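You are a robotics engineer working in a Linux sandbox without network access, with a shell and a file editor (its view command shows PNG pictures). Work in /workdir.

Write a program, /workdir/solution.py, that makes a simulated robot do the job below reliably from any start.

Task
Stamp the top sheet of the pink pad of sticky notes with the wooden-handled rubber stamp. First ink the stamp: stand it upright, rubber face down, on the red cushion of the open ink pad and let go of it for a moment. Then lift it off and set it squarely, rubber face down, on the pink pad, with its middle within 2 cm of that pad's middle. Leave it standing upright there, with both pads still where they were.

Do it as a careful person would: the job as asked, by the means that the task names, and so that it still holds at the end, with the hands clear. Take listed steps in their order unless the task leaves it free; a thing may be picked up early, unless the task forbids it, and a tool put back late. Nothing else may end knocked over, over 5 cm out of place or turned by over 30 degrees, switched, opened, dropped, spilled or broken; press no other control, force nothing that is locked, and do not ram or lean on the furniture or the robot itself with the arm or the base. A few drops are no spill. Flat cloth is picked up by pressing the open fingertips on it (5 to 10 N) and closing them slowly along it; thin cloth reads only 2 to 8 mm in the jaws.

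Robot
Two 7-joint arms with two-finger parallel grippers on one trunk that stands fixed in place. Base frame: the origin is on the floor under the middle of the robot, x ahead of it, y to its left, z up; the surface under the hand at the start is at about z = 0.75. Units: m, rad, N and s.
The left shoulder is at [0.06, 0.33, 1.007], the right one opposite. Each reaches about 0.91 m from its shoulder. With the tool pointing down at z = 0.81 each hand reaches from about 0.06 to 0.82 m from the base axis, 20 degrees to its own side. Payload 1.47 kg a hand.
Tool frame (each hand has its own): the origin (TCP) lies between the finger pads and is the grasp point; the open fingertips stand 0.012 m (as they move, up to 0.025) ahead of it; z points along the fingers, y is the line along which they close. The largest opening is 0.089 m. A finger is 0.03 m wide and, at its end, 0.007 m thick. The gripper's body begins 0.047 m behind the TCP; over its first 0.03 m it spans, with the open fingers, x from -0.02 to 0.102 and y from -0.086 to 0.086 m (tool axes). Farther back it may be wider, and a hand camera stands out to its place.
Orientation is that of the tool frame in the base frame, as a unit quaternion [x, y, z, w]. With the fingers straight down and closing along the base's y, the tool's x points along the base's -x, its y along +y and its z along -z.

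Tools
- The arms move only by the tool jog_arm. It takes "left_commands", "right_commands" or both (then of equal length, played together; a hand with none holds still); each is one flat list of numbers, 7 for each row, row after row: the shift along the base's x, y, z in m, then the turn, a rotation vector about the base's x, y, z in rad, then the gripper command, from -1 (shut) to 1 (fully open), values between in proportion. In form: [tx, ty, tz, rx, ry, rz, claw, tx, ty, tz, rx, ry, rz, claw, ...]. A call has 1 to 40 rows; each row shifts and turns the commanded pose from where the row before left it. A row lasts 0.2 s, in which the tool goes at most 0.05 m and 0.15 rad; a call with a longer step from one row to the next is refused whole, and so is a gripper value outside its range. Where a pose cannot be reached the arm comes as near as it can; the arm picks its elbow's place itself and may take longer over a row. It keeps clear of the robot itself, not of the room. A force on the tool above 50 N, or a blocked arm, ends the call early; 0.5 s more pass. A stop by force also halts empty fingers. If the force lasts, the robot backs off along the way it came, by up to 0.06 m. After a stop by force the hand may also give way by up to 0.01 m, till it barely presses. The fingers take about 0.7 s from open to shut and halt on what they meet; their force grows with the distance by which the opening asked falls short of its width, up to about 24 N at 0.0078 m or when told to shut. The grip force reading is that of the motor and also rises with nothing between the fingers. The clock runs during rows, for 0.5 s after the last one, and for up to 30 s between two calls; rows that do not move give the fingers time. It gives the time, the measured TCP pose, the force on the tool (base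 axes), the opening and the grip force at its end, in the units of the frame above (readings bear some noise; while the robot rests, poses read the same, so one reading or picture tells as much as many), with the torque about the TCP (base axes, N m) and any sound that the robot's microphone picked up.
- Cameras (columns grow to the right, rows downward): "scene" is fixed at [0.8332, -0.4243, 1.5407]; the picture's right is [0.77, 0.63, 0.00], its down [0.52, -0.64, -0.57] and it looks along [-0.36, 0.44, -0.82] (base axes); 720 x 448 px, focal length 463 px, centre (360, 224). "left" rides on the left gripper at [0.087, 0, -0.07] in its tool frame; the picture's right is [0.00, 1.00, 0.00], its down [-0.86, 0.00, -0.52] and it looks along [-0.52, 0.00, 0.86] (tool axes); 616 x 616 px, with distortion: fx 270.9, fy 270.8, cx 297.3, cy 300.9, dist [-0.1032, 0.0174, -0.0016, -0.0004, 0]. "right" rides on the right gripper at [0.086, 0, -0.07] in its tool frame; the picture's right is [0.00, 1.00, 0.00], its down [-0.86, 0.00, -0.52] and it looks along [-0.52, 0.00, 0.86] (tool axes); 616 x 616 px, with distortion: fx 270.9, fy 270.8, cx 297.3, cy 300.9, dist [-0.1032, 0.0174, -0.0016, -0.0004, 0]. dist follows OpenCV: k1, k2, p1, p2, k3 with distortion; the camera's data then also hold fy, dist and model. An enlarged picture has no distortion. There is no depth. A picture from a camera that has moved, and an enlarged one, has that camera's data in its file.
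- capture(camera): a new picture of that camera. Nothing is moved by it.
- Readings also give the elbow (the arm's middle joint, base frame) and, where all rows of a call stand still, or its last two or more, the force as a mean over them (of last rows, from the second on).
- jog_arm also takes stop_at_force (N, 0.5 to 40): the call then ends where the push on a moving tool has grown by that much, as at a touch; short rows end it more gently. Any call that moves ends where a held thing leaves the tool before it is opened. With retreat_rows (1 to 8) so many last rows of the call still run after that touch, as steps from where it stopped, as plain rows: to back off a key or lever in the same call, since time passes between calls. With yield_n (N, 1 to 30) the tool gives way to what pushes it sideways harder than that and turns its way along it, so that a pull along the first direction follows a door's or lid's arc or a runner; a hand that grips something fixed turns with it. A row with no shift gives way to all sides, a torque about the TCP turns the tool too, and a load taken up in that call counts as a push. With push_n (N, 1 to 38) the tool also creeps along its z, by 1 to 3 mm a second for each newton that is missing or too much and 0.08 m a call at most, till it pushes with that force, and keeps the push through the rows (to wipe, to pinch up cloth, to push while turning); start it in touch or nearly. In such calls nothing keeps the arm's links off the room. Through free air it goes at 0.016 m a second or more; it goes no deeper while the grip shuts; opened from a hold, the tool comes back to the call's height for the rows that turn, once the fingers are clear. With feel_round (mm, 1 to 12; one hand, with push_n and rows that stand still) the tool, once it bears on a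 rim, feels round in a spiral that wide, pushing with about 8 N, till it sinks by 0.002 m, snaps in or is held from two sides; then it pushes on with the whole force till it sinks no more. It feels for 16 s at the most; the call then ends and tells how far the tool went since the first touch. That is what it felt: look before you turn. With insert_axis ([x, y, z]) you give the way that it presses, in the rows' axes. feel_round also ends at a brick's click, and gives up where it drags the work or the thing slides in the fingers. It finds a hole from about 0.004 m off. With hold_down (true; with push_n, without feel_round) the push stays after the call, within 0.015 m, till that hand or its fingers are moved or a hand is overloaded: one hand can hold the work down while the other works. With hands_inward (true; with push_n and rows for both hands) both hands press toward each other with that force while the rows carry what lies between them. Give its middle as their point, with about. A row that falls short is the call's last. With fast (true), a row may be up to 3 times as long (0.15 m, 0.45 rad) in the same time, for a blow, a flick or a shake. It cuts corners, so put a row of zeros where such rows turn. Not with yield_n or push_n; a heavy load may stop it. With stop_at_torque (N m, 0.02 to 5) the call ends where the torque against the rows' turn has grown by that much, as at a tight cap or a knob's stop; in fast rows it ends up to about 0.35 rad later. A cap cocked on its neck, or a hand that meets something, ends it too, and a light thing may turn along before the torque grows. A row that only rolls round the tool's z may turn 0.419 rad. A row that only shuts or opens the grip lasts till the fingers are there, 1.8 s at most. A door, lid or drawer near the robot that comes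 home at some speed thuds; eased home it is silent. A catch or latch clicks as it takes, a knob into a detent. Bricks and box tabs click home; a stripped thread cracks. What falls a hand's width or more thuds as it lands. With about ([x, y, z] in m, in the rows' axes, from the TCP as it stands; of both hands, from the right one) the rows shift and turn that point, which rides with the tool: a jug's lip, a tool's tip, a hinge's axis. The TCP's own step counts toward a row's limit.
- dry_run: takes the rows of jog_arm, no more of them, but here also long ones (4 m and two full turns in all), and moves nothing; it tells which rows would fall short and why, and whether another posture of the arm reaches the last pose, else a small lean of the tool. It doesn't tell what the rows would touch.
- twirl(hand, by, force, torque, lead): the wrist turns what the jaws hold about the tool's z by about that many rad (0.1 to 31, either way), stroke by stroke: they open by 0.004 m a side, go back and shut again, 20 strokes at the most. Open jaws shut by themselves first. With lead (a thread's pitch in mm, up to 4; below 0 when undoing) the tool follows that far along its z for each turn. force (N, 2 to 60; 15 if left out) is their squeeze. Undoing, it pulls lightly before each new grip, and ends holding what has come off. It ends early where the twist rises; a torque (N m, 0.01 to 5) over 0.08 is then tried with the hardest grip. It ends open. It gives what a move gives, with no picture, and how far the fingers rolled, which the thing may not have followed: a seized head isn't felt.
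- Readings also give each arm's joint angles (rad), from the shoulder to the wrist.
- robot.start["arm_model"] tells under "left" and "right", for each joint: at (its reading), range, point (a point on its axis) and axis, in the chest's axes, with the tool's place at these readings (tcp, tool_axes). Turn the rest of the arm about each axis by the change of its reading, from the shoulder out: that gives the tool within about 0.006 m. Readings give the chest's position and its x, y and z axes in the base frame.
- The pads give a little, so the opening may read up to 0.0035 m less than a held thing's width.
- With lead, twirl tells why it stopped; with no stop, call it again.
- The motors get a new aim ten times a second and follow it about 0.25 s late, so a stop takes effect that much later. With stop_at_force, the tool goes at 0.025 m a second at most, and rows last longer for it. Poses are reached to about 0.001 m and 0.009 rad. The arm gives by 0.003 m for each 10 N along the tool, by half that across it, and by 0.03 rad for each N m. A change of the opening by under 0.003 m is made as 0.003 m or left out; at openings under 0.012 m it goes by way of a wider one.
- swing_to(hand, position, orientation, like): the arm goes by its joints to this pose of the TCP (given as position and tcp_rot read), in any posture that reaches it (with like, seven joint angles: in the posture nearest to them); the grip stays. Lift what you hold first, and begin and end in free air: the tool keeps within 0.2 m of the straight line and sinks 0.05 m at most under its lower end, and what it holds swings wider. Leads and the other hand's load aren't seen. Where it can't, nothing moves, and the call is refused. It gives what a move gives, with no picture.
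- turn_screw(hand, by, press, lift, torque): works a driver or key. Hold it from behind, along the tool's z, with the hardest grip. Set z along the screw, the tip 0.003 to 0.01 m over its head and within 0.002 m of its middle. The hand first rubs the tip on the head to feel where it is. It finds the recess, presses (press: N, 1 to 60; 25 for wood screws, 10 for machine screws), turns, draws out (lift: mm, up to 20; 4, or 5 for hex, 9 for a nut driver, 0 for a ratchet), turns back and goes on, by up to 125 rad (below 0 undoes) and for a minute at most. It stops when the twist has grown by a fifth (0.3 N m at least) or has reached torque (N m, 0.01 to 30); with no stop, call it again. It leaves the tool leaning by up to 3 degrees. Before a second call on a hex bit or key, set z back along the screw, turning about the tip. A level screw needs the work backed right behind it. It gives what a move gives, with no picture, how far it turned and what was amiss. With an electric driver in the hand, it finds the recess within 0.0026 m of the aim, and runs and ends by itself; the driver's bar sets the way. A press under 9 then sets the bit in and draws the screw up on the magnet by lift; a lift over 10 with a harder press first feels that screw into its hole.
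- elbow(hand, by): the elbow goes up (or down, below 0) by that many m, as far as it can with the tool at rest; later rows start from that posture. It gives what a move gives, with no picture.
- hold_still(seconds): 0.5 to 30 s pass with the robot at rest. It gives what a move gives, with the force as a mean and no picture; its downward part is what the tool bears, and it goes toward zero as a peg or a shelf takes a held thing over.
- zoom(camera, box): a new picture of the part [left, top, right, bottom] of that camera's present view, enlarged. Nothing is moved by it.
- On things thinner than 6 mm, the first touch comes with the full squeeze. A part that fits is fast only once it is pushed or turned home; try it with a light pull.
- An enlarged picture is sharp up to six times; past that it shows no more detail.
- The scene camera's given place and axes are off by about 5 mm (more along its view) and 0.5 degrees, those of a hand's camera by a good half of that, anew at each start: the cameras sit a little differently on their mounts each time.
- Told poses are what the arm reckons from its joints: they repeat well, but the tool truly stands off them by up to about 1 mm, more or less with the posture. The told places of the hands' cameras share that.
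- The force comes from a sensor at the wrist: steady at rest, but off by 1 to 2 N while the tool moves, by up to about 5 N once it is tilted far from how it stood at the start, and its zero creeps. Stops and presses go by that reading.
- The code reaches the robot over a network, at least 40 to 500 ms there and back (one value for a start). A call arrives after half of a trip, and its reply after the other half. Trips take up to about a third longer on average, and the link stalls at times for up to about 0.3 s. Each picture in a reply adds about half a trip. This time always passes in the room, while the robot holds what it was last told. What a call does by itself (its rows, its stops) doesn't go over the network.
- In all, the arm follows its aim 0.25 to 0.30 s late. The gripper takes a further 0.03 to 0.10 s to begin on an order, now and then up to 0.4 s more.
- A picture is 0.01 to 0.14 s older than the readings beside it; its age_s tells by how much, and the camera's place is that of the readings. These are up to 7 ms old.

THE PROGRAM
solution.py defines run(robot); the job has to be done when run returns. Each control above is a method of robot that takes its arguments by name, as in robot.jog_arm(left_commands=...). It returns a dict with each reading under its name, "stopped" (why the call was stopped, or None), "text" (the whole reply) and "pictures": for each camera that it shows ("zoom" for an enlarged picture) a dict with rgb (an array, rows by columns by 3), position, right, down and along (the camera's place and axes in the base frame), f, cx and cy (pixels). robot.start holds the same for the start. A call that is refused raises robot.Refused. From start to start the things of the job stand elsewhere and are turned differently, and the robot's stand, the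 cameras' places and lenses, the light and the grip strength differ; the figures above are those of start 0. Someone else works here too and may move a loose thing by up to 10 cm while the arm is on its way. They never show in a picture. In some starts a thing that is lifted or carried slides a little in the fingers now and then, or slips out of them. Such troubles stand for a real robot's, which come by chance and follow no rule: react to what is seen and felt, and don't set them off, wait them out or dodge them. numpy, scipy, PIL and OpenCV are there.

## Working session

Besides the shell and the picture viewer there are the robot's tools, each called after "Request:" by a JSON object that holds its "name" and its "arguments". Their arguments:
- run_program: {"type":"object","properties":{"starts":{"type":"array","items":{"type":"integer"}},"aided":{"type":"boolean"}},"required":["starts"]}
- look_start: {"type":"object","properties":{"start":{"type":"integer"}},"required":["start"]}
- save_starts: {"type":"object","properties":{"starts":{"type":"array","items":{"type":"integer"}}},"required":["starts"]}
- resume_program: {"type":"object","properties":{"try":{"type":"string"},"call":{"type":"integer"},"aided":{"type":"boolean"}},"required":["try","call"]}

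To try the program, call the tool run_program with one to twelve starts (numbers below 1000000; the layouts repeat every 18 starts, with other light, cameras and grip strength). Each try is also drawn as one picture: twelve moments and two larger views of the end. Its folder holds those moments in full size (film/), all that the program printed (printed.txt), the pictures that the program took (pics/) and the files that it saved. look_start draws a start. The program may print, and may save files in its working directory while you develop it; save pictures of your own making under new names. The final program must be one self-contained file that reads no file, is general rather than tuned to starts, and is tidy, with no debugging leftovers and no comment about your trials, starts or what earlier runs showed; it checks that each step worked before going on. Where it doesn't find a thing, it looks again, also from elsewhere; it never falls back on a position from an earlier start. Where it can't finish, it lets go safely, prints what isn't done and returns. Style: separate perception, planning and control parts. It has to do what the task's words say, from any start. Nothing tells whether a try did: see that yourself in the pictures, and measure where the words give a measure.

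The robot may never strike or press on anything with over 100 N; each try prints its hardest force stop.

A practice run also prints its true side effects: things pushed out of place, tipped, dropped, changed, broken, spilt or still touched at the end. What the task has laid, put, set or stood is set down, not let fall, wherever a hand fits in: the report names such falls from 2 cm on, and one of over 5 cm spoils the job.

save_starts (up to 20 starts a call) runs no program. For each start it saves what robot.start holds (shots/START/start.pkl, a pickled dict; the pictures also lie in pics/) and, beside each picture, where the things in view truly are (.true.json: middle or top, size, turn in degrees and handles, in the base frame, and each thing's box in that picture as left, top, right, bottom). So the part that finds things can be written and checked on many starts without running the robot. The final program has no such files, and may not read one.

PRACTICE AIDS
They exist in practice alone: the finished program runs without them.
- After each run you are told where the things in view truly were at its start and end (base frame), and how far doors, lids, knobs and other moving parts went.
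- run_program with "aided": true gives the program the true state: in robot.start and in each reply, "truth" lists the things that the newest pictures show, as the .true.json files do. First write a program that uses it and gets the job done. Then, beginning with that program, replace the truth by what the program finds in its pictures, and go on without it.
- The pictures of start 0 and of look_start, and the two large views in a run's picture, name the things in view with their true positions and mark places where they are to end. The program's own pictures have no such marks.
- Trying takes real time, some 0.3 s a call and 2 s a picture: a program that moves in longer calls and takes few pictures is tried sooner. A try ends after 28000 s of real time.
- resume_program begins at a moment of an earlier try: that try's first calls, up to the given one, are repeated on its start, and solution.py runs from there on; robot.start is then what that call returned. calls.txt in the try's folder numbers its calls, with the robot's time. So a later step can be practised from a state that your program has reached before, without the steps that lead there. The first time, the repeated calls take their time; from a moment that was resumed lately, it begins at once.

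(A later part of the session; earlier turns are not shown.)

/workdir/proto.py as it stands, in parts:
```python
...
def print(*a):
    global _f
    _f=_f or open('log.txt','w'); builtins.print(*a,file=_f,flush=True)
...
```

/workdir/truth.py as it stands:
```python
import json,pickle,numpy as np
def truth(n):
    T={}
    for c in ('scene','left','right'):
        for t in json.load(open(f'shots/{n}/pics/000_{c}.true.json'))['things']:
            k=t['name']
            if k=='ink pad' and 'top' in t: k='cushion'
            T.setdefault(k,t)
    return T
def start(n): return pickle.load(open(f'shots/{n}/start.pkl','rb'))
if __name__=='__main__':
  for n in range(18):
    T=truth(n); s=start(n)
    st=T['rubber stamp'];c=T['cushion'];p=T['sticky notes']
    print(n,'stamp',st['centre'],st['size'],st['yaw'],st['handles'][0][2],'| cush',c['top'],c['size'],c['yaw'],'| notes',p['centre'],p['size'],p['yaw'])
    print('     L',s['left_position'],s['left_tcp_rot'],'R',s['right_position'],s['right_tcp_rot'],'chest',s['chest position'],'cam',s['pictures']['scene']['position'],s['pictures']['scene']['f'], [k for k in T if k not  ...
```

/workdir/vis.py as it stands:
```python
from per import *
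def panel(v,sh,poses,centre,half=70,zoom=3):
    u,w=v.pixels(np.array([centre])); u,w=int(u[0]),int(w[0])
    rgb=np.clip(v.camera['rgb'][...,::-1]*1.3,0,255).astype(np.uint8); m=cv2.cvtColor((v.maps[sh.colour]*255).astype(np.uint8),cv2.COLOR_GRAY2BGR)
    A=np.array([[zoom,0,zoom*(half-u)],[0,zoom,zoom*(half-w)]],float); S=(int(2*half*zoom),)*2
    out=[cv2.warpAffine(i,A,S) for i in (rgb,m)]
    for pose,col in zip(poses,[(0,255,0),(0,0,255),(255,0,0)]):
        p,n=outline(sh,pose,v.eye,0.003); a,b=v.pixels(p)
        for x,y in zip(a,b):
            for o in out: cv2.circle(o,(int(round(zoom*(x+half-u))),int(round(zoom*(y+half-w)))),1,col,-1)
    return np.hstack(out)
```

```bash
cd /workdir && python3 truth.py && cat t_start.py && cat t4.py && ls runs/004_start5 && cat runs/004_start5/log.txt | cut -c1-260
```

```text
0 stamp [0.581, -0.066, 0.789] [0.062, 0.032, 0.078] -85.0 0.811 | cush [0.535, 0.1, 0.764] [0.096, 0.058] -45.0 | notes [0.769, -0.144, 0.755] [0.076, 0.076, 0.01] -160.0
     L [0.4276, 0.1772, 1.0547] [0.0, 1.0, 0.0, 0.0] R [0.5305, -0.2823, 1.0109] [0.001, 1.0, 0.001, -0.001] chest [0.0001, 0.0001, 1.0071] cam [ 0.8332 -0.4243  1.5407] 463.4 []
1 stamp [0.517, -0.083, 0.789] [0.062, 0.032, 0.078] -85.0 0.811 | cush [0.543, 0.13, 0.764] [0.096, 0.058] 76.0 | notes [0.645, -0.119, 0.755] [0.076, 0.076, 0.01] -140.0
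     L [0.4905, 0.2114, 0.9972] [0.0, 1.0, 0.0, 0.0] R [0.469, -0.2547, 0.9802] [0.0, 1.0, 0.0, 0.0] chest [-0.0, 0.0, 1.0069] cam [ 0.9184 -0.0301  1.5223] 560.5 []
2 stamp [0.608, 0.014, 0.789] [0.062, 0.032, 0.078] -85.0 0.811 | cush [0.486, 0.079, 0.764] [0.096, 0.058] -164.0 | notes [0.595, -0.279, 0.755] [0.076, 0.076, 0.01] -23.0
     L [0.4482, 0.1164, 1.0316] [0.0, 1.0, 0.001, 0.0] R [0.4178, -0.1993, 1.0568] [0.0, 1.0, 0.0, 0.0] chest [-0.0001, 0.0001, 1.0069] cam [ 0.8086 -0.4438  1.517 ] 454.3 []
3 stamp [0.698, 0.026, 0.789] [0.062, 0.032, 0.078] -85.0 0.811 | cush [0.619, 0.178, 0.764] [0.096, 0.058] 110.0 | notes [0.579, -0.282, 0.755] [0.076, 0.076, 0.01] 118.0
     L [0.4793, 0.2328, 0.9789] [0.0, 1.0, -0.001, 0.001] R [0.4285, -0.1748, 1.0056] [0.0, 1.0, 0.0, 0.0] chest [-0.0, -0.0002, 1.0071] cam [0.7995 0.8721 1.5132] 615.4 []
4 stamp [0.762, -0.101, 0.789] [0.062, 0.032, 0.078] -85.0 0.811 | cush [0.559, 0.093, 0.764] [0.096, 0.058] 124.0 | notes [0.573, -0.458, 0.755] [0.076, 0.076, 0.01] -46.0
     L [0.4485, 0.1145, 0.9772] [0.0, 1.0, 0.0, 0.0] R [0.4171, -0.3448, 0.9752] [-0.001, 1.0, 0.001, 0.001] chest [-0.0001, -0.0001, 1.0072] cam [ 0.9952 -0.7946  1.3252] 543.2 []
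5 stamp [0.558, -0.025, 0.789] [0.062, 0.032, 0.078] -85.0 0.811 | cush [0.722, -0.057, 0.764] [0.096, 0.058] -75.0 | notes [0.66, -0.431, 0.755] [0.076, 0.076, 0.01] 155.0
     L [0.3891, 0.0469, 1.0576] [0.0, 1.0, 0.0, 0.0] R [0.4391, -0.3878, 0.9955] [0.0, 1.0, 0.0, 0.001] chest [0.0001, 0.0001, 1.007] cam [ 1.0757 -0.578   1.3807] 476.9 []
6 stamp [0.626, -0.057, 0.789] [0.062, 0.032, 0.078] -85.0 0.811 | cush [0.597, 0.079, 0.764] [0.096, 0.058] 64.0 | notes [0.697, -0.415, 0.755] [0.076, 0.076, 0.01] 155.0
     L [0.4586, 0.0599, 1.0032] [0.0, 1.0, -0.001, -0.001] R [0.4727, -0.2735, 1.0305] [0.0, 1.0, -0.003, 0.001] chest [0.0001, -0.0001, 1.007] cam [ 1.1302 -0.1478  1.5137] 615.4 []
7 stamp [0.647, 0.09, 0.789] [0.062, 0.032, 0.078] -85.0 0.811 | cush [0.432, 0.132, 0.764] [0.096, 0.058] -90.0 | notes [0.74, -0.031, 0.755] [0.076, 0.076, 0.01] 143.0
     L [0.3923, 0.2451, 1.0471] [0.0, 1.0, -0.001, 0.001] R [0.4524, -0.0979, 1.0075] [0.001, 1.0, 0.001, 0.0] chest [0.0001, 0.0001, 1.0071] cam [0.9514 0.35   1.5314] 615.4 []
8 stamp [0.532, -0.088, 0.789] [0.062, 0.032, 0.078] -85.0 0.811 | cush [0.544, 0.021, 0.764] [0.096, 0.058] 75.0 | notes [0.773, -0.27, 0.755] [0.076, 0.076, 0.01] -141.0
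     L [0.4582, 0.065, 1.0197] [0.0, 1.0, 0.0, 0.0] R [0.312, -0.237, 0.9886] [0.001, 1.0, 0.0, 0.0] chest [0.0001, -0.0002, 1.0071] cam [ 0.9969 -0.5523  1.4467] 450.6 []
9 stamp [0.407, 0.015, 0.789] [0.062, 0.032, 0.078] -85.0 0.811 | cush [0.609, -0.012, 0.764] [0.096, 0.058] 51.0 | notes [0.59, -0.279, 0.755] [0.076, 0.076, 0.01] 130.0
     L [0.4827, 0.1494, 0.9574] [0.0, 1.0, 0.0, 0.0] R [0.5442, -0.3571, 0.9527] [0.0, 1.0, 0.0, 0.001] chest [-0.0001, 0.0001, 1.007] cam [-0.0209 -0.4122  1.5176] 615.4 []
10 stamp [0.525, -0.156, 0.789] [0.062, 0.032, 0.078] -85.0 0.811 | cush [0.752, -0.089, 0.764] [0.096, 0.058] 152.0 | notes [0.732, -0.31, 0.755] [0.076, 0.076, 0.01] 176.0
     L [0.5167, 0.0243, 1.0362] [0.0, 1.0, 0.0, 0.0] R [0.3874, -0.2534, 1.0583] [0.001, 1.0, 0.001, 0.001] chest [0.0001, -0.0001, 1.007] cam [0.838  0.4226 1.3311] 615.4 []
11 stamp [0.62, -0.12, 0.789] [0.062, 0.032, 0.078] -85.0 0.811 | cush [0.508, 0.199, 0.764] [0.096, 0.058] -173.0 | notes [0.587, -0.221, 0.755] [0.076, 0.076, 0.01] 113.0
     L [0.444, 0.1305, 0.9871] [0.0, 1.0, 0.0, 0.0] R [0.5489, -0.3128, 0.9856] [0.0, 1.0, -0.002, 0.001] chest [-0.0001, 0.0001, 1.007] cam [1.0423 0.2215 1.3537] 615.4 []
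12 stamp [0.632, -0.228, 0.789] [0.062, 0.032, 0.078] -85.0 0.811 | cush [0.553, 0.136, 0.764] [0.096, 0.058] -57.0 | notes [0.677, -0.07, 0.755] [0.076, 0.076, 0.01] -99.0
     L [0.546, 0.16, 0.9585] [0.0, 1.0, 0.0, 0.0] R [0.5709, -0.3075, 0.9609] [0.001, 1.0, 0.0, 0.001] chest [0.0001, -0.0001, 1.007] cam [ 1.0642 -0.2336  1.4103] 558.1 []
13 stamp [0.513, -0.055, 0.789] [0.062, 0.032, 0.078] -85.0 0.811 | cush [0.601, 0.059, 0.764] [0.096, 0.058] 9.0 | notes [0.689, -0.281, 0.755] [0.076, 0.076, 0.01] 52.0
     L [0.4474, 0.1199, 1.0382] [-0.001, 1.0, 0.0, 0.0] R [0.4962, -0.3293, 0.9688] [0.0, 1.0, 0.0, 0.0] chest [0.0002, 0.0001, 1.007] cam [ 0.7498 -0.5768  1.5225] 475.8 []
14 stamp [0.668, -0.13, 0.789] [0.062, 0.032, 0.078] -85.0 0.811 | cush [0.612, 0.13, 0.764] [0.096, 0.058] 36.0 | notes [0.82, -0.125, 0.755] [0.076, 0.076, 0.01] -72.0
     L [0.4458, 0.1239, 0.9765] [0.002, 1.0, 0.001, 0.0] R [0.395, -0.2406, 1.0576] [-0.001, 1.0, 0.0, 0.001] chest [0.0002, 0.0, 1.0073] cam [ 0.8397 -0.6139  1.3851] 546.7 []
15 stamp [0.566, -0.323, 0.789] [0.062, 0.032, 0.078] -85.0 0.811 | cush [0.521, 0.046, 0.764] [0.096, 0.058] -177.0 | notes [0.624, -0.423, 0.755] [0.076, 0.076, 0.01] 42.0
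     L [0.4921, -0.0335, 0.9485] [0.001, 1.0, 0.0, 0.0] R [0.3543, -0.3978, 0.9986] [0.0, 1.0, 0.0, 0.0] chest [-0.0001, 0.0, 1.0069] cam [ 0.7286 -0.712   1.5046] 423.3 []
16 stamp [0.676, 0.076, 0.789] [0.062, 0.032, 0.078] -85.0 0.811 | cush [0.559, 0.132, 0.764] [0.096, 0.058] -6.0 | notes [0.604, -0.144, 0.755] [0.076, 0.076, 0.01] 101.0
     L [0.5865, 0.279, 0.9502] [0.0, 1.0, 0.0, 0.001] R [0.4436, -0.1339, 0.9806] [0.001, 1.0, 0.0, 0.0] chest [0.0001, -0.0001, 1.0069] cam [ 0.9684 -0.1488  1.4808] 549.1 []
17 stamp [0.599, -0.092, 0.789] [0.062, 0.032, 0.078] -85.0 0.811 | cush [0.535, 0.101, 0.764] [0.096, 0.058] -138.0 | notes [0.689, -0.103, 0.755] [0.076, 0.076, 0.01] -81.0
     L [0.4433, 0.1333, 1.0185] [0.0, 1.0, 0.0, 0.0] R [0.4999, -0.2904, 0.9922] [0.0, 1.0, 0.0, 0.0] chest [0.0001, -0.0, 1.007] cam [ 0.8847 -0.338   1.5063] 498.7 []
import sys,time,numpy as np
from per import *
from truth import *
for n in map(int,sys.argv[1:]):
    T=truth(n); s=start(n); t0=time.time(); line=f'{n:3d} '
    for c in ('scene','left','right'):
        v=View(s['pictures'][c]); line+=' |'+c[0]
        for sh,z,t,key in ((STAMP,TABLE_Z,T['rubber stamp'],'centre'),(CUSHION,.764,T['cushion'],'top'),(NOTES,.76,T['sticky notes'],'centre')):
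            S=search(v,sh,upright_rests(sh,z),*WORK_AREA)
            good=[x for x in S if distance(x.pose.position,t[key])<.025]; bad=[x for x in S if x not in good] if 0 else [x for x in S if distance(x.pose.position,t[key])>=.025]
            line+=' '+sh.colour[0]+':'
            line+=('%.2f/%.2f,%2.0fmm,%3.0f'%(good[0].score,good[0].support,1000*distance(good[0].pose.position,t[key]),np.degrees(wrap(good[0].pose.yaw-np.radians(t['yaw']),min(sh.period,np.pi)))) if good else '-')
            if bad: line+='(%.2f/%.2f)'%(bad[0].score,bad[0].support)
    print(line,'%.0fs'%(time.time()-t0),flush=True)
from vis import *; from data import *; from montage import montage
import collections,sys
rng=np.random.default_rng(0)
R=collections.defaultdict(list); bad=[]
for e in logs(*sys.argv[1:]):
    if e['tag']=='start':
        if abs(e['cam']['along'][1])<.05 and e['cam'].get('dist') is not None:
            from truth import start
            s0=start(int(e['name'].split(':')[0].split('start')[1]))
            if np.linalg.norm(e['cam']['position']-s0['pictures']['right']['position'])<.01: off=mount_error(View(e['cam']),Pose(np.array(s0['right_position']),Rotation.from_quat(s0['right_tcp_rot']).as_matrix()))
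    if e['tag'] in('start','end') or e['cam'].get('dist') is None: continue
    TR=Rotation.from_quat(e['tool'][1]); v=View(e['cam'],TR.apply(off)); T=e['truth']; true=Pose(*stamp_pose(T['rubber stamp'])); p=true.position
    c=p[:2]+rng.normal(0,.008,2)
    S=search(v,STAMP,upright_rests(STAMP,p[2]),c-.03,c+.03,count=1)
    s=S[0]; f=fit(v,STAMP,s.pose,FREE)
    kerr=lambda x:(x.pose.place(KNOB)-true.place(KNOB))*1000
    ferr=lambda x:(x.pose.position-p)*1000
    yerr=lambda x:np.degrees(wrap(x.pose.yaw-true.yaw,np.pi))
    row=[s.score,s.support,np.hypot(*kerr(s)[:2]),abs(yerr(s)),f.score,f.support,np.hypot(*kerr(f)[:2]),np.hypot(*ferr(f)[:2]),abs(kerr(f)[2]),abs(yerr(f)),np.degrees(f.pose.tilt)]
    for sh,t in ((CUSHION,T['cushion']),(NOTES,T['sticky notes'])):
        q=np.array(t.get('top',t.get('centre')))
        if distance(q,p)<.02:
            P=search(v,sh,upright_rests(sh,PAD_TOP[sh.name]),q[:2]-.12,q[:2]+.12)
            R[e['tag']+' '+sh.colour].append([P[0].score,P[0].support,1000*distance(P[0].pose.position,q),abs(np.degrees(wrap(P[0].pose.yaw-np.radians(t['yaw']),sh.period))),P[1].score if len(P)>1 else 0,np.hypot(*(P[0].pose.position-f.pose.position-q+p)[:2])*1000])
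            if P[0].score<.4: bad.append((100,e['name'],v,P[0],P[0],P[0].pose,sh))
    if e['tag']=='above':
        F=[x for x in search(v,STAMP,upright_rests(STAMP,.75),p[:2]-.15,p[:2]+.15,count=4) if distance(x.pose.position,p)>.04]
        if F: R['false'].append([F[0].score,F[0].support]); bad.append((200*F[0].score,e['name'],v,F[0],F[0],F[0].pose))
    R[e['tag']].append(row+list(TR.inv().apply(kerr(f))))
    bad.append((max(row[3],row[9],row[10]*1.5),e['name'],v,s,f,true))
np.set_printoptions(suppress=True,linewidth=200,precision=2)
print('cols: score support knobxy yaw | FREE score support knobxy facexy z yaw tilt')
for k,r in R.items():
    if k not in('false','above','hover','touch','touch pink','hover pink'): continue
    r=np.array(r); print(k,len(r)); print('  min',r.min(0),'\n  med',np.median(r,0),'\n  max',r.max(0)) if ' ' not in k else print('  min',r.min(0)[:2],'max',r.max(0)[2:])
bad.sort(key=lambda b:-b[0]); print([(round(b[0]),b[1]) for b in bad[:8]])
montage([panel(b[2],b[6] if len(b)>6 else STAMP,[b[3].pose,b[4].pose],b[5].place([0,0,.035]),110,1.45) for b in bad[:6]],'pics/m.png',3,1)
calls.txt
film
film.png
log.pkl
log.txt
pics
printed.txt
solution.py
start stamp [0.558, -0.025, 0.789] -85.0 0 [[0.558, -0.025, 0.811]] rel None cush [0.722, -0.057, 0.764] -75.0 notes [0.66, -0.431, 0.755] 155.0
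[0.3593 0.2804 1.0597] [-0.0461, 0.4099, 1.2731]
 plan [60. 15. 10.] 0.045
   t 6.0 err [-0.      0.0009 -0.0001] 0.006 j [-0.44, 0.473, 1.012, 2.002, -0.41, 0.686, 2.873] wind -2.63 open 0.0887 0.0 F [0.4, -0.3, 0.2]
above stamp [0.558, -0.025, 0.789] -85.0 0 [[0.558, -0.025, 0.811]] rel [ 0.01   0.017 -0.077] cush [0.722, -0.057, 0.764] -75.0 notes [0.66, -0.431, 0.755] 155.0
   t 7.9 err [ 0.0005 -0.0001  0.0002] 0.007 j [-0.117, 0.571, 0.667, 1.977, -0.393, 0.508, 2.847] wind -2.64 open 0.0887 0.1 F [0.1, 0.2, 0.1]
around stamp [0.558, -0.025, 0.789] -85.0 0 [[0.558, -0.025, 0.811]] rel [-0.  0. -0.] cush [0.722, -0.057, 0.764] -75.0 notes [0.66, -0.431, 0.755] 155.0
   grip 0.0313 23.9
   t 11.2 err [-0.0002  0.0002  0.0005] 0.008 j [-0.15, 0.49, 0.717, 1.963, -0.321, 0.597, 2.819] wind -2.65 open 0.0313 24.1 F [0.5, -0.3, -0.5]
lifted stamp [0.558, -0.025, 0.829] -86.0 0 [[0.558, -0.024, 0.851]] rel [ 0.     0.001 -0.001] cush [0.722, -0.057, 0.764] -75.0 notes [0.66, -0.431, 0.755] 155.0
   t 13.7 err [0.0008 0.0003 0.0001] 0.006 j [-0.028, 0.976, 0.639, 1.124, -0.372, 1.005, 2.403] wind -2.29 open 0.0307 23.8 F [0.4, 0.1, 0.2]
hover stamp [0.722, -0.057, 0.828] -77.0 0 [[0.722, -0.057, 0.85]] rel [-0.001 -0.    -0.001] cush [0.722, -0.057, 0.764] -75.0 notes [0.66, -0.431, 0.755] 155.0
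   STOP stopped in row 7 (right hand): the force on the tool changed by as much as was asked; the commanded pose now lies on the row's line, as far along as the tool got
   t 16.2 err [-0.0012  0.0002  0.0103] 0.011 j [-0.031, 1.004, 0.627, 1.15, -0.375, 0.958, 2.374] wind -2.27 open 0.0307 24.2 F [0.3, -0.2, 0.7]
touch stamp [0.721, -0.057, 0.803] -76.0 0 [[0.721, -0.057, 0.825]] rel [ 0. -0. -0.] cush [0.722, -0.057, 0.764] -75.0 notes [0.66, -0.431, 0.755] 155.0
   t 17.6 err [ 0.0009 -0.0003  0.0021] 0.003 j [-0.03, 1.009, 0.628, 1.14, -0.374, 0.965, 2.365] wind -2.26 open 0.0307 23.9 F [-0.8, -0.4, 3.0]
   grip 0.0887 0.0
   t 20.7 err [ 0.0006 -0.0003 -0.0005] 0.004 j [-0.075, 0.876, 0.651, 1.15, -0.312, 1.084, 2.33] wind -2.23 open 0.0887 0.0 F [0.1, -0.3, -0.2]
released stamp [0.722, -0.057, 0.803] -75.0 0 [[0.722, -0.057, 0.825]] rel [ 0.006  0.02  -0.075] cush [0.722, -0.057, 0.764] -75.0 notes [0.66, -0.431, 0.755] 155.0
 plan [ 60.  15. -40.] 0.051
   t 22.5 err [-0.      0.0005  0.0007] 0.003 j [-0.056, 0.799, 0.592, 1.258, -0.291, 0.988, 2.574] wind -2.47 open 0.0887 0.1 F [0.3, -0.3, -0.2]
above stamp [0.722, -0.057, 0.803] -75.0 0 [[0.722, -0.057, 0.825]] rel [ 0.01   0.017 -0.078] cush [0.722, -0.057, 0.764] -75.0 notes [0.66, -0.431, 0.755] 155.0
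   t 24.6 err [0.0004 0.0002 0.0001] 0.003 j [0.0, 0.953, 0.557, 1.22, -0.351, 0.874, 2.597] wind -2.48 open 0.0887 0.1 F [0.1, -0.5, 0.2]
around stamp [0.722, -0.057, 0.803] -75.0 0 [[0.722, -0.057, 0.825]] rel [-0. -0. -0.] cush [0.722, -0.057, 0.764] -75.0 notes [0.66, -0.431, 0.755] 155.0
   grip 0.0307 24.3
   t 28.3 err [ 0.      0.0008 -0.0002] 0.002 j [0.003, 0.918, 0.559, 1.199, -0.332, 0.925, 2.594] wind -2.49 open 0.0307 11.7 F [0.2, 0.1, -0.8]
lifted stamp [0.722, -0.057, 0.826] -75.0 0 [[0.722, -0.057, 0.848]] rel [ 0.    -0.001 -0.003] cush [0.722, -0.057, 0.764] -75.0 notes [0.66, -0.431, 0.755] 155.0
   STOP stopped in row 11 (right hand): the held thing left the tool; the commanded pose is now the measured one
   t 31.4 err [ 0.022   0.1343 -0.0003] 0.253 j [-0.443, 0.559, 0.524, 1.791, -0.195, 0.642, 2.669] wind -2.59 open 0.0 19.6 F [-0.1, 0.0, 0.2]
hover stamp [0.696, -0.242, 0.789] -104.0 0 [[0.696, -0.242, 0.811]] rel [ 0.014  0.055 -0.04 ] cush [0.722, -0.057, 0.764] -75.0 notes [0.66, -0.431, 0.755] 155.0
LOST
   grip 0.0887 0.0
   t 34.7 err [0.0002 0.0002 0.0003] 0.003 j [-0.456, 0.442, 0.55, 1.709, -0.117, 0.826, 2.635] wind -2.6 open 0.0887 0.1 F [0.1, -0.2, 0.1]
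lost stamp [0.696, -0.242, 0.789] -104.0 0 [[0.696, -0.242, 0.811]] rel [ 0.014  0.054 -0.12 ] cush [0.722, -0.057, 0.764] -75.0 notes [0.66, -0.431, 0.755] 155.0
lost stamp [0.696, -0.242, 0.789] -104.0 0 [[0.696, -0.242, 0.811]] rel [ 0.014  0.054 -0.12 ] cush [0.722, -0.057, 0.764] -75.0 notes [0.66, -0.431, 0.755] 155.0
 plan [ 40.  10. -11.] 0.113
   t 36.9 err [ 0.0003 -0.0014  0.0004] 0.005 j [-0.349, 0.572, 0.548, 1.616, -0.239, 0.887, 2.688] wind -2.57 open 0.0887 0.1 F [0.0, 0.3, 0.5]
above stamp [0.696, -0.242, 0.789] -104.0 0 [[0.696, -0.242, 0.811]] rel [ 0.01   0.01  -0.079] cush [0.722, -0.057, 0.764] -75.0 notes [0.66, -0.431, 0.755] 155.0
   t 39.0 err [-0.0003  0.0009  0.0004] 0.003 j [-0.267, 0.714, 0.466, 1.618, -0.295, 0.738, 2.726] wind -2.58 open 0.0887 0.1 F [0.1, 0.1, 0.4]
around stamp [0.696, -0.242, 0.789] -104.0 0 [[0.696, -0.242, 0.811]] rel [ 0.    -0.001 -0.   ] cush [0.722, -0.057, 0.764] -75.0 notes [0.66, -0.431, 0.755] 155.0
   grip 0.0307 23.7
   t 42.5 err [-0.0004  0.0002  0.0008] 0.003 j [-0.298, 0.656, 0.513, 1.597, -0.283, 0.822, 2.721] wind -2.58 open 0.0307 23.9 F [0.0, -0.1, -0.6]
lifted stamp [0.695, -0.242, 0.83] -103.0 0 [[0.695, -0.242, 0.852]] rel [-0.001 -0.     0.   ] cush [0.722, -0.057, 0.764] -75.0 notes [0.66, -0.431, 0.755] 155.0
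   t 45.4 err [ 0.0005 -0.0009 -0.0004] 0.005 j [-0.586, 0.543, 0.45, 1.751, -0.171, 0.766, 2.559] wind -2.48 open 0.0307 23.5 F [-0.2, -0.2, -0.3]
hover stamp [0.66, -0.432, 0.829] -111.0 0 [[0.66, -0.432, 0.851]] rel [-0. -0.  0.] cush [0.722, -0.057, 0.764] -75.0 notes [0.66, -0.431, 0.755] 155.0
   STOP stopped in row 8 (right hand): the force on the tool changed by as much as was asked; the commanded pose now lies on the row's line, as far along as the tool got
   t 48.1 err [0.0011 0.0001 0.0089] 0.014 j [-0.55, 0.585, 0.407, 1.777, -0.185, 0.686, 2.623] wind -2.54 open 0.0307 23.9 F [0.0, -0.2, 0.5]
touch stamp [0.66, -0.431, 0.799] -114.0 0 [[0.66, -0.431, 0.821]] rel [-0.001 -0.     0.001] cush [0.722, -0.057, 0.764] -75.0 notes [0.66, -0.431, 0.755] 155.0
   t 49.4 err [ 0.0002 -0.0003  0.0019] 0.007 j [-0.545, 0.581, 0.401, 1.78, -0.183, 0.679, 2.641] wind -2.56 open 0.0307 23.4 F [0.6, 0.4, 2.7]
   grip 0.0887 0.0
   t 52.6 err [-0.0003 -0.0002  0.0007] 0.009 j [-0.583, 0.417, 0.428, 1.784, -0.098, 0.829, 2.587] wind -2.55 open 0.0887 0.1 F [0.0, -0.1, 0.0]
released stamp [0.66, -0.431, 0.799] -115.0 0 [[0.66, -0.431, 0.821]] rel [ 0.013  0.005 -0.077] cush [0.722, -0.057, 0.764] -75.0 notes [0.66, -0.431, 0.755] 155.0
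end stamp [0.66, -0.431, 0.799] -115.0 0 [[0.66, -0.431, 0.821]] rel [ 0.013  0.005 -0.077] cush [0.722, -0.057, 0.764] -75.0 notes [0.66, -0.431, 0.755] 155.0
```

View /workdir/start0/pics/000_scene.png

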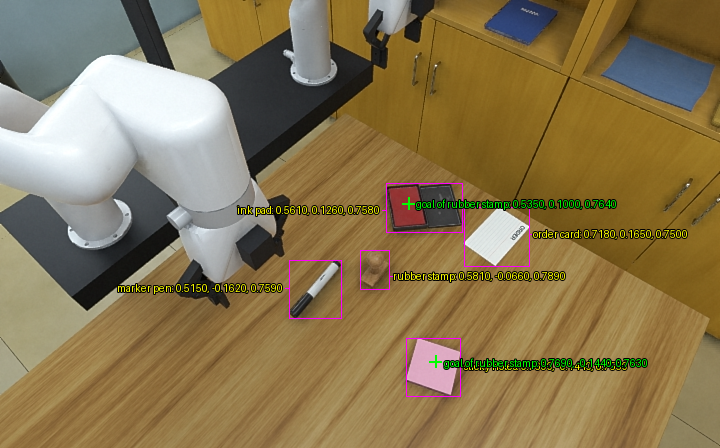

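```bash
cd /workdir && python3 -c "
from truth import *
s=start(0)
for side in ('left','right'):
    m=s['arm_model'][side]
    print(side,{k:np.round(v,3).tolist() for k,v in m.items()})
print(s.keys())
"; cut -c1-330 runs/004_start6/log.txt | head -20; head -c 1500 runs/004_start6/calls.txt
```

```text
start stamp [0.626, -0.057, 0.789] -85.0 0 [[0.626, -0.057, 0.811]] rel None cush [0.597, 0.079, 0.764] 64.0 notes [0.697, -0.415, 0.755] 155.0
[0.3594 0.28   1.0596] [-0.0561, 0.3769, 1.2771]
 plan [  0.  10. -31.] 0.058
   t 5.7 err [-0.0003  0.0003 -0.0006] 0.003 j [2.817, -0.745, -2.084, 1.655, -0.853, 1.066, -2.161] wind 2.68 open 0.089 0.0 F [-0.2, 0.4, 0.2]
above stamp [0.626, -0.057, 0.789] -85.0 0 [[0.626, -0.057, 0.811]] rel [ 0.014 -0.    -0.078] cush [0.597, 0.079, 0.764] 64.0 notes [0.697, -0.415, 0.755] 155.0
   t 7.6 err [0.0006 0.     0.    ] 0.003 j [2.899, -0.866, -2.22, 1.641, -0.953, 0.942, -2.119] wind 2.69 open 0.089 0.1 F [-0.2, 0.2, 0.1]
around stamp [0.626, -0.057, 0.789] -85.0 0 [[0.626, -0.057, 0.811]] rel [-0.001  0.     0.   ] cush [0.597, 0.079, 0.764] 64.0 notes [0.697, -0.415, 0.755] 155.0
   grip 0.0307 23.8
   t 10.7 err [-0.0006  0.      0.0001] 0.002 j [2.866, -0.817, -2.155, 1.628, -0.906, 1.012, -2.149] wind 2.69 open 0.0307 24.3 F [-0.4, 0.1, -0.5]
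lifted stamp [0.625, -0.056, 0.829] -85.0 0 [[0.625, -0.056, 0.851]] rel [-0.     0.001 -0.   ] cush [0.597, 0.079, 0.764] 64.0 notes [0.697, -0.415, 0.755] 155.0
   t 13.1 err [ 0.0078 -0.0318  0.0003] 0.126 j [3.063, -1.377, -1.571, 1.297, -1.56, 1.637, -1.511] wind 2.12 open 0.0304 24.2 F [-0.3, -0.1, -0.4]
hover stamp [0.604, 0.048, 0.829] -109.0 1 [[0.604, 0.048, 0.851]] rel [-0.001  0.001 -0.   ] cush [0.597, 0.079, 0.764] 64.0 notes [0.697, -0.415, 0.755] 155.0
   t 14.4 err [ 0.007  -0.0307  0.0003] 0.117 j [3.058, -1.403, -1.538, 1.304, -1.592, 1.655, -1.503] wind 2.11 open 0.0304 24.5 F [0.4, -0.2, -0.3]
hover stamp [0.604, 0.048, 0.829] -109.0 0 [[0.604, 0.048, 0.85]] rel [ 0.    -0.    -0.001] cush [0.597, 0.079, 0.764] 64.0 notes [0.697, -0.415, 0.755] 155.0
   t 15.8 err [ 0.0072 -0.031   0.0003] 0.12 j [3.058, -1.403, -1.539, 1.304, -1.592, 1.655, -1.504] wind 2.11 open 0.0304 23.9 F [0.3, -0.1, -0.3]
hover stamp [0.604, 0.048, 0.829] -109.0 0 [[0.604, 0.048, 0.851]] rel [-0.  0. -0.] cush [0.597, 0.079, 0.764] 64.0 notes [0.697, -0.415, 0.755] 155.0
   t 17.1 err [ 0.0073 -0.031   0.035 ] 0.112 j [3.06, -1.405, -1.541, 1.302, -1.592, 1.655, -1.496] wind 2.1 open 0.0304 23.7 F [0.3, 0.2, -0.3]
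touch stamp [0.604, 0.048, 0.827] -109.0 0 [[0.604, 0.048, 0.849]] rel [-0.     0.    -0.001] cush [0.597, 0.079, 0.764] 64.0 notes [0.697, -0.415, 0.755] 155.0
   t 18.5 err [ 0.0001 -0.001   0.0017] 0.085 j [3.061, -1.403, -1.543, 1.3, -1.59, 1.658, -1.47] wind 2.08 open 0.0304 23.8 F [0.1, 0.0, -0.4]
   grip 0.089 0.0
1 2.9 s jog_arm
2 3.3 s dry_run
3 5.7 s jog_arm
4 5.9 s capture
5 7.6 s jog_arm
6 7.8 s capture
7 9.3 s jog_arm
8 10.7 s jog_arm
9 10.9 s capture
10 13.1 s jog_arm
11 13.3 s capture
12 14.4 s jog_arm
13 14.7 s capture
14 15.8 s jog_arm
15 16.0 s capture
16 17.1 s jog_arm
17 17.4 s capture
18 18.5 s jog_arm
19 19.8 s jog_arm
20 20.8 s jog_arm
21 21.1 s capture
22 21.5 s dry_run
23 21.7 s dry_run
24 22.0 s dry_run
25 22.2 s dry_run
26 22.4 s dry_run
27 22.7 s dry_run
28 22.9 s dry_run
29 23.1 s dry_run
30 23.4 s dry_run
31 23.6 s dry_runTraceback (most recent call last):
  File "<string>", line 6, in <module>
    print(side,{k:np.round(v,3).tolist() for k,v in m.items()})
                  ~~~~~~~~^^^^^
    return _wrapfunc(a, 'round', decimals=decimals, out=out)
    return _wrapit(obj, method, *args, **kwds)
    result = getattr(arr, method)(*args, **kwds)
numpy._core._exceptions._UFuncOutputCastingError: Cannot cast ufunc 'multiply' output from dtype('float64') to dtype('bool') with casting rule 'same_kind'
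```

```bash
cd /workdir && python3 -c "
from truth import *
s=start(0)
for side in ('left','right'):
    m=s['arm_model'][side]
    print(side,m)
print(s.keys())
"
```

```text
left {'at': [0.68591, -0.28606, -0.25255, 2.07363, -0.07226, 1.3453, -2.68257], 'range': [[-3.05433, 3.05433], [-2.02458, 2.05949], [-3.05433, 3.05433], [-0.05236, 3.15905], [-3.05433, 3.05433], [-1.65806, 3.10669], [-3.05433, 3.05433]], 'point': [[0.06, 0.33, 0.0], [0.06, 0.33, 0.0], [-0.004, 0.3824, 0.2811], [0.0421, 0.3616, 0.2954], [0.3593, 0.211, 0.2945], [0.3593, 0.211, 0.2945], [0.4274, 0.1773, 0.1975]], 'axis': [[0.0, 0.0, -1.0], [0.6334, 0.7739, 0.0], [0.2184, -0.1787, -0.9594], [0.4277, 0.9012, -0.0705], [-0.8738, 0.4322, 0.2229], [0.4433, 0.8964, -0.0001], [-0.0005, 0.0004, 1.0]], 'slides': [False, False, False, False, False, False, False], 'tcp': [0.4275, 0.1772, 0.0477], 'tool_axes': [[-1.0, 0.0003, -0.0005], [0.0003, 1.0, -0.0004], [0.0005, -0.0004, -1.0]]}
right {'at': [-1.37323, 0.46234, 1.70239, 1.90555, -0.47089, 1.33064, -2.67507], 'range': [[-3.05433, 3.05433], [-2.02458, 2.05949], [-3.05433, 3.05433], [-0.05236, 3.15905], [-3.05433, 3.05433], [-1.65806, 3.10669], [-3.05433, 3.05433]], 'point': [[0.06, -0.33, 0.0], [0.06, -0.33, 0.0], [0.0857, -0.4581, 0.2622], [0.1355, -0.4419, 0.2653], [0.4632, -0.3166, 0.2506], [0.4632, -0.3166, 0.2506], [0.5309, -0.2823, 0.1535]], 'axis': [[0.0, 0.0, 1.0], [0.9805, 0.1963, 0.0], [0.0876, -0.4373, 0.895], [-0.3029, 0.8443, 0.4421], [0.8676, 0.4363, -0.2387], [-0.4489, 0.8936, 0.0017], [-0.0016, 0.0011, -1.0]], 'slides': [False, False, False, False, False, False, False], 'tcp': [0.5307, -0.2822, 0.0037], 'tool_axes': [[-1.0, 0.0009, 0.0016], [0.0009, 1.0, 0.0011], [-0.0016, 0.0011, -1.0]]}
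dict_keys(['stopped', 'text', 'time', 'left_position', 'left_tcp_rot', 'left_contact_force', 'left_moment', 'left_opening', 'left_finger_force', 'left_joint angles', 'left_elbow', 'right_position', 'right_tcp_rot', 'right_contact_force', 'right_moment', 'right_opening', 'right_finger_force', 'right_joint angles', 'right_elbow', 'chest position', 'chest axes', 'pictures', 'arm_model'])
```

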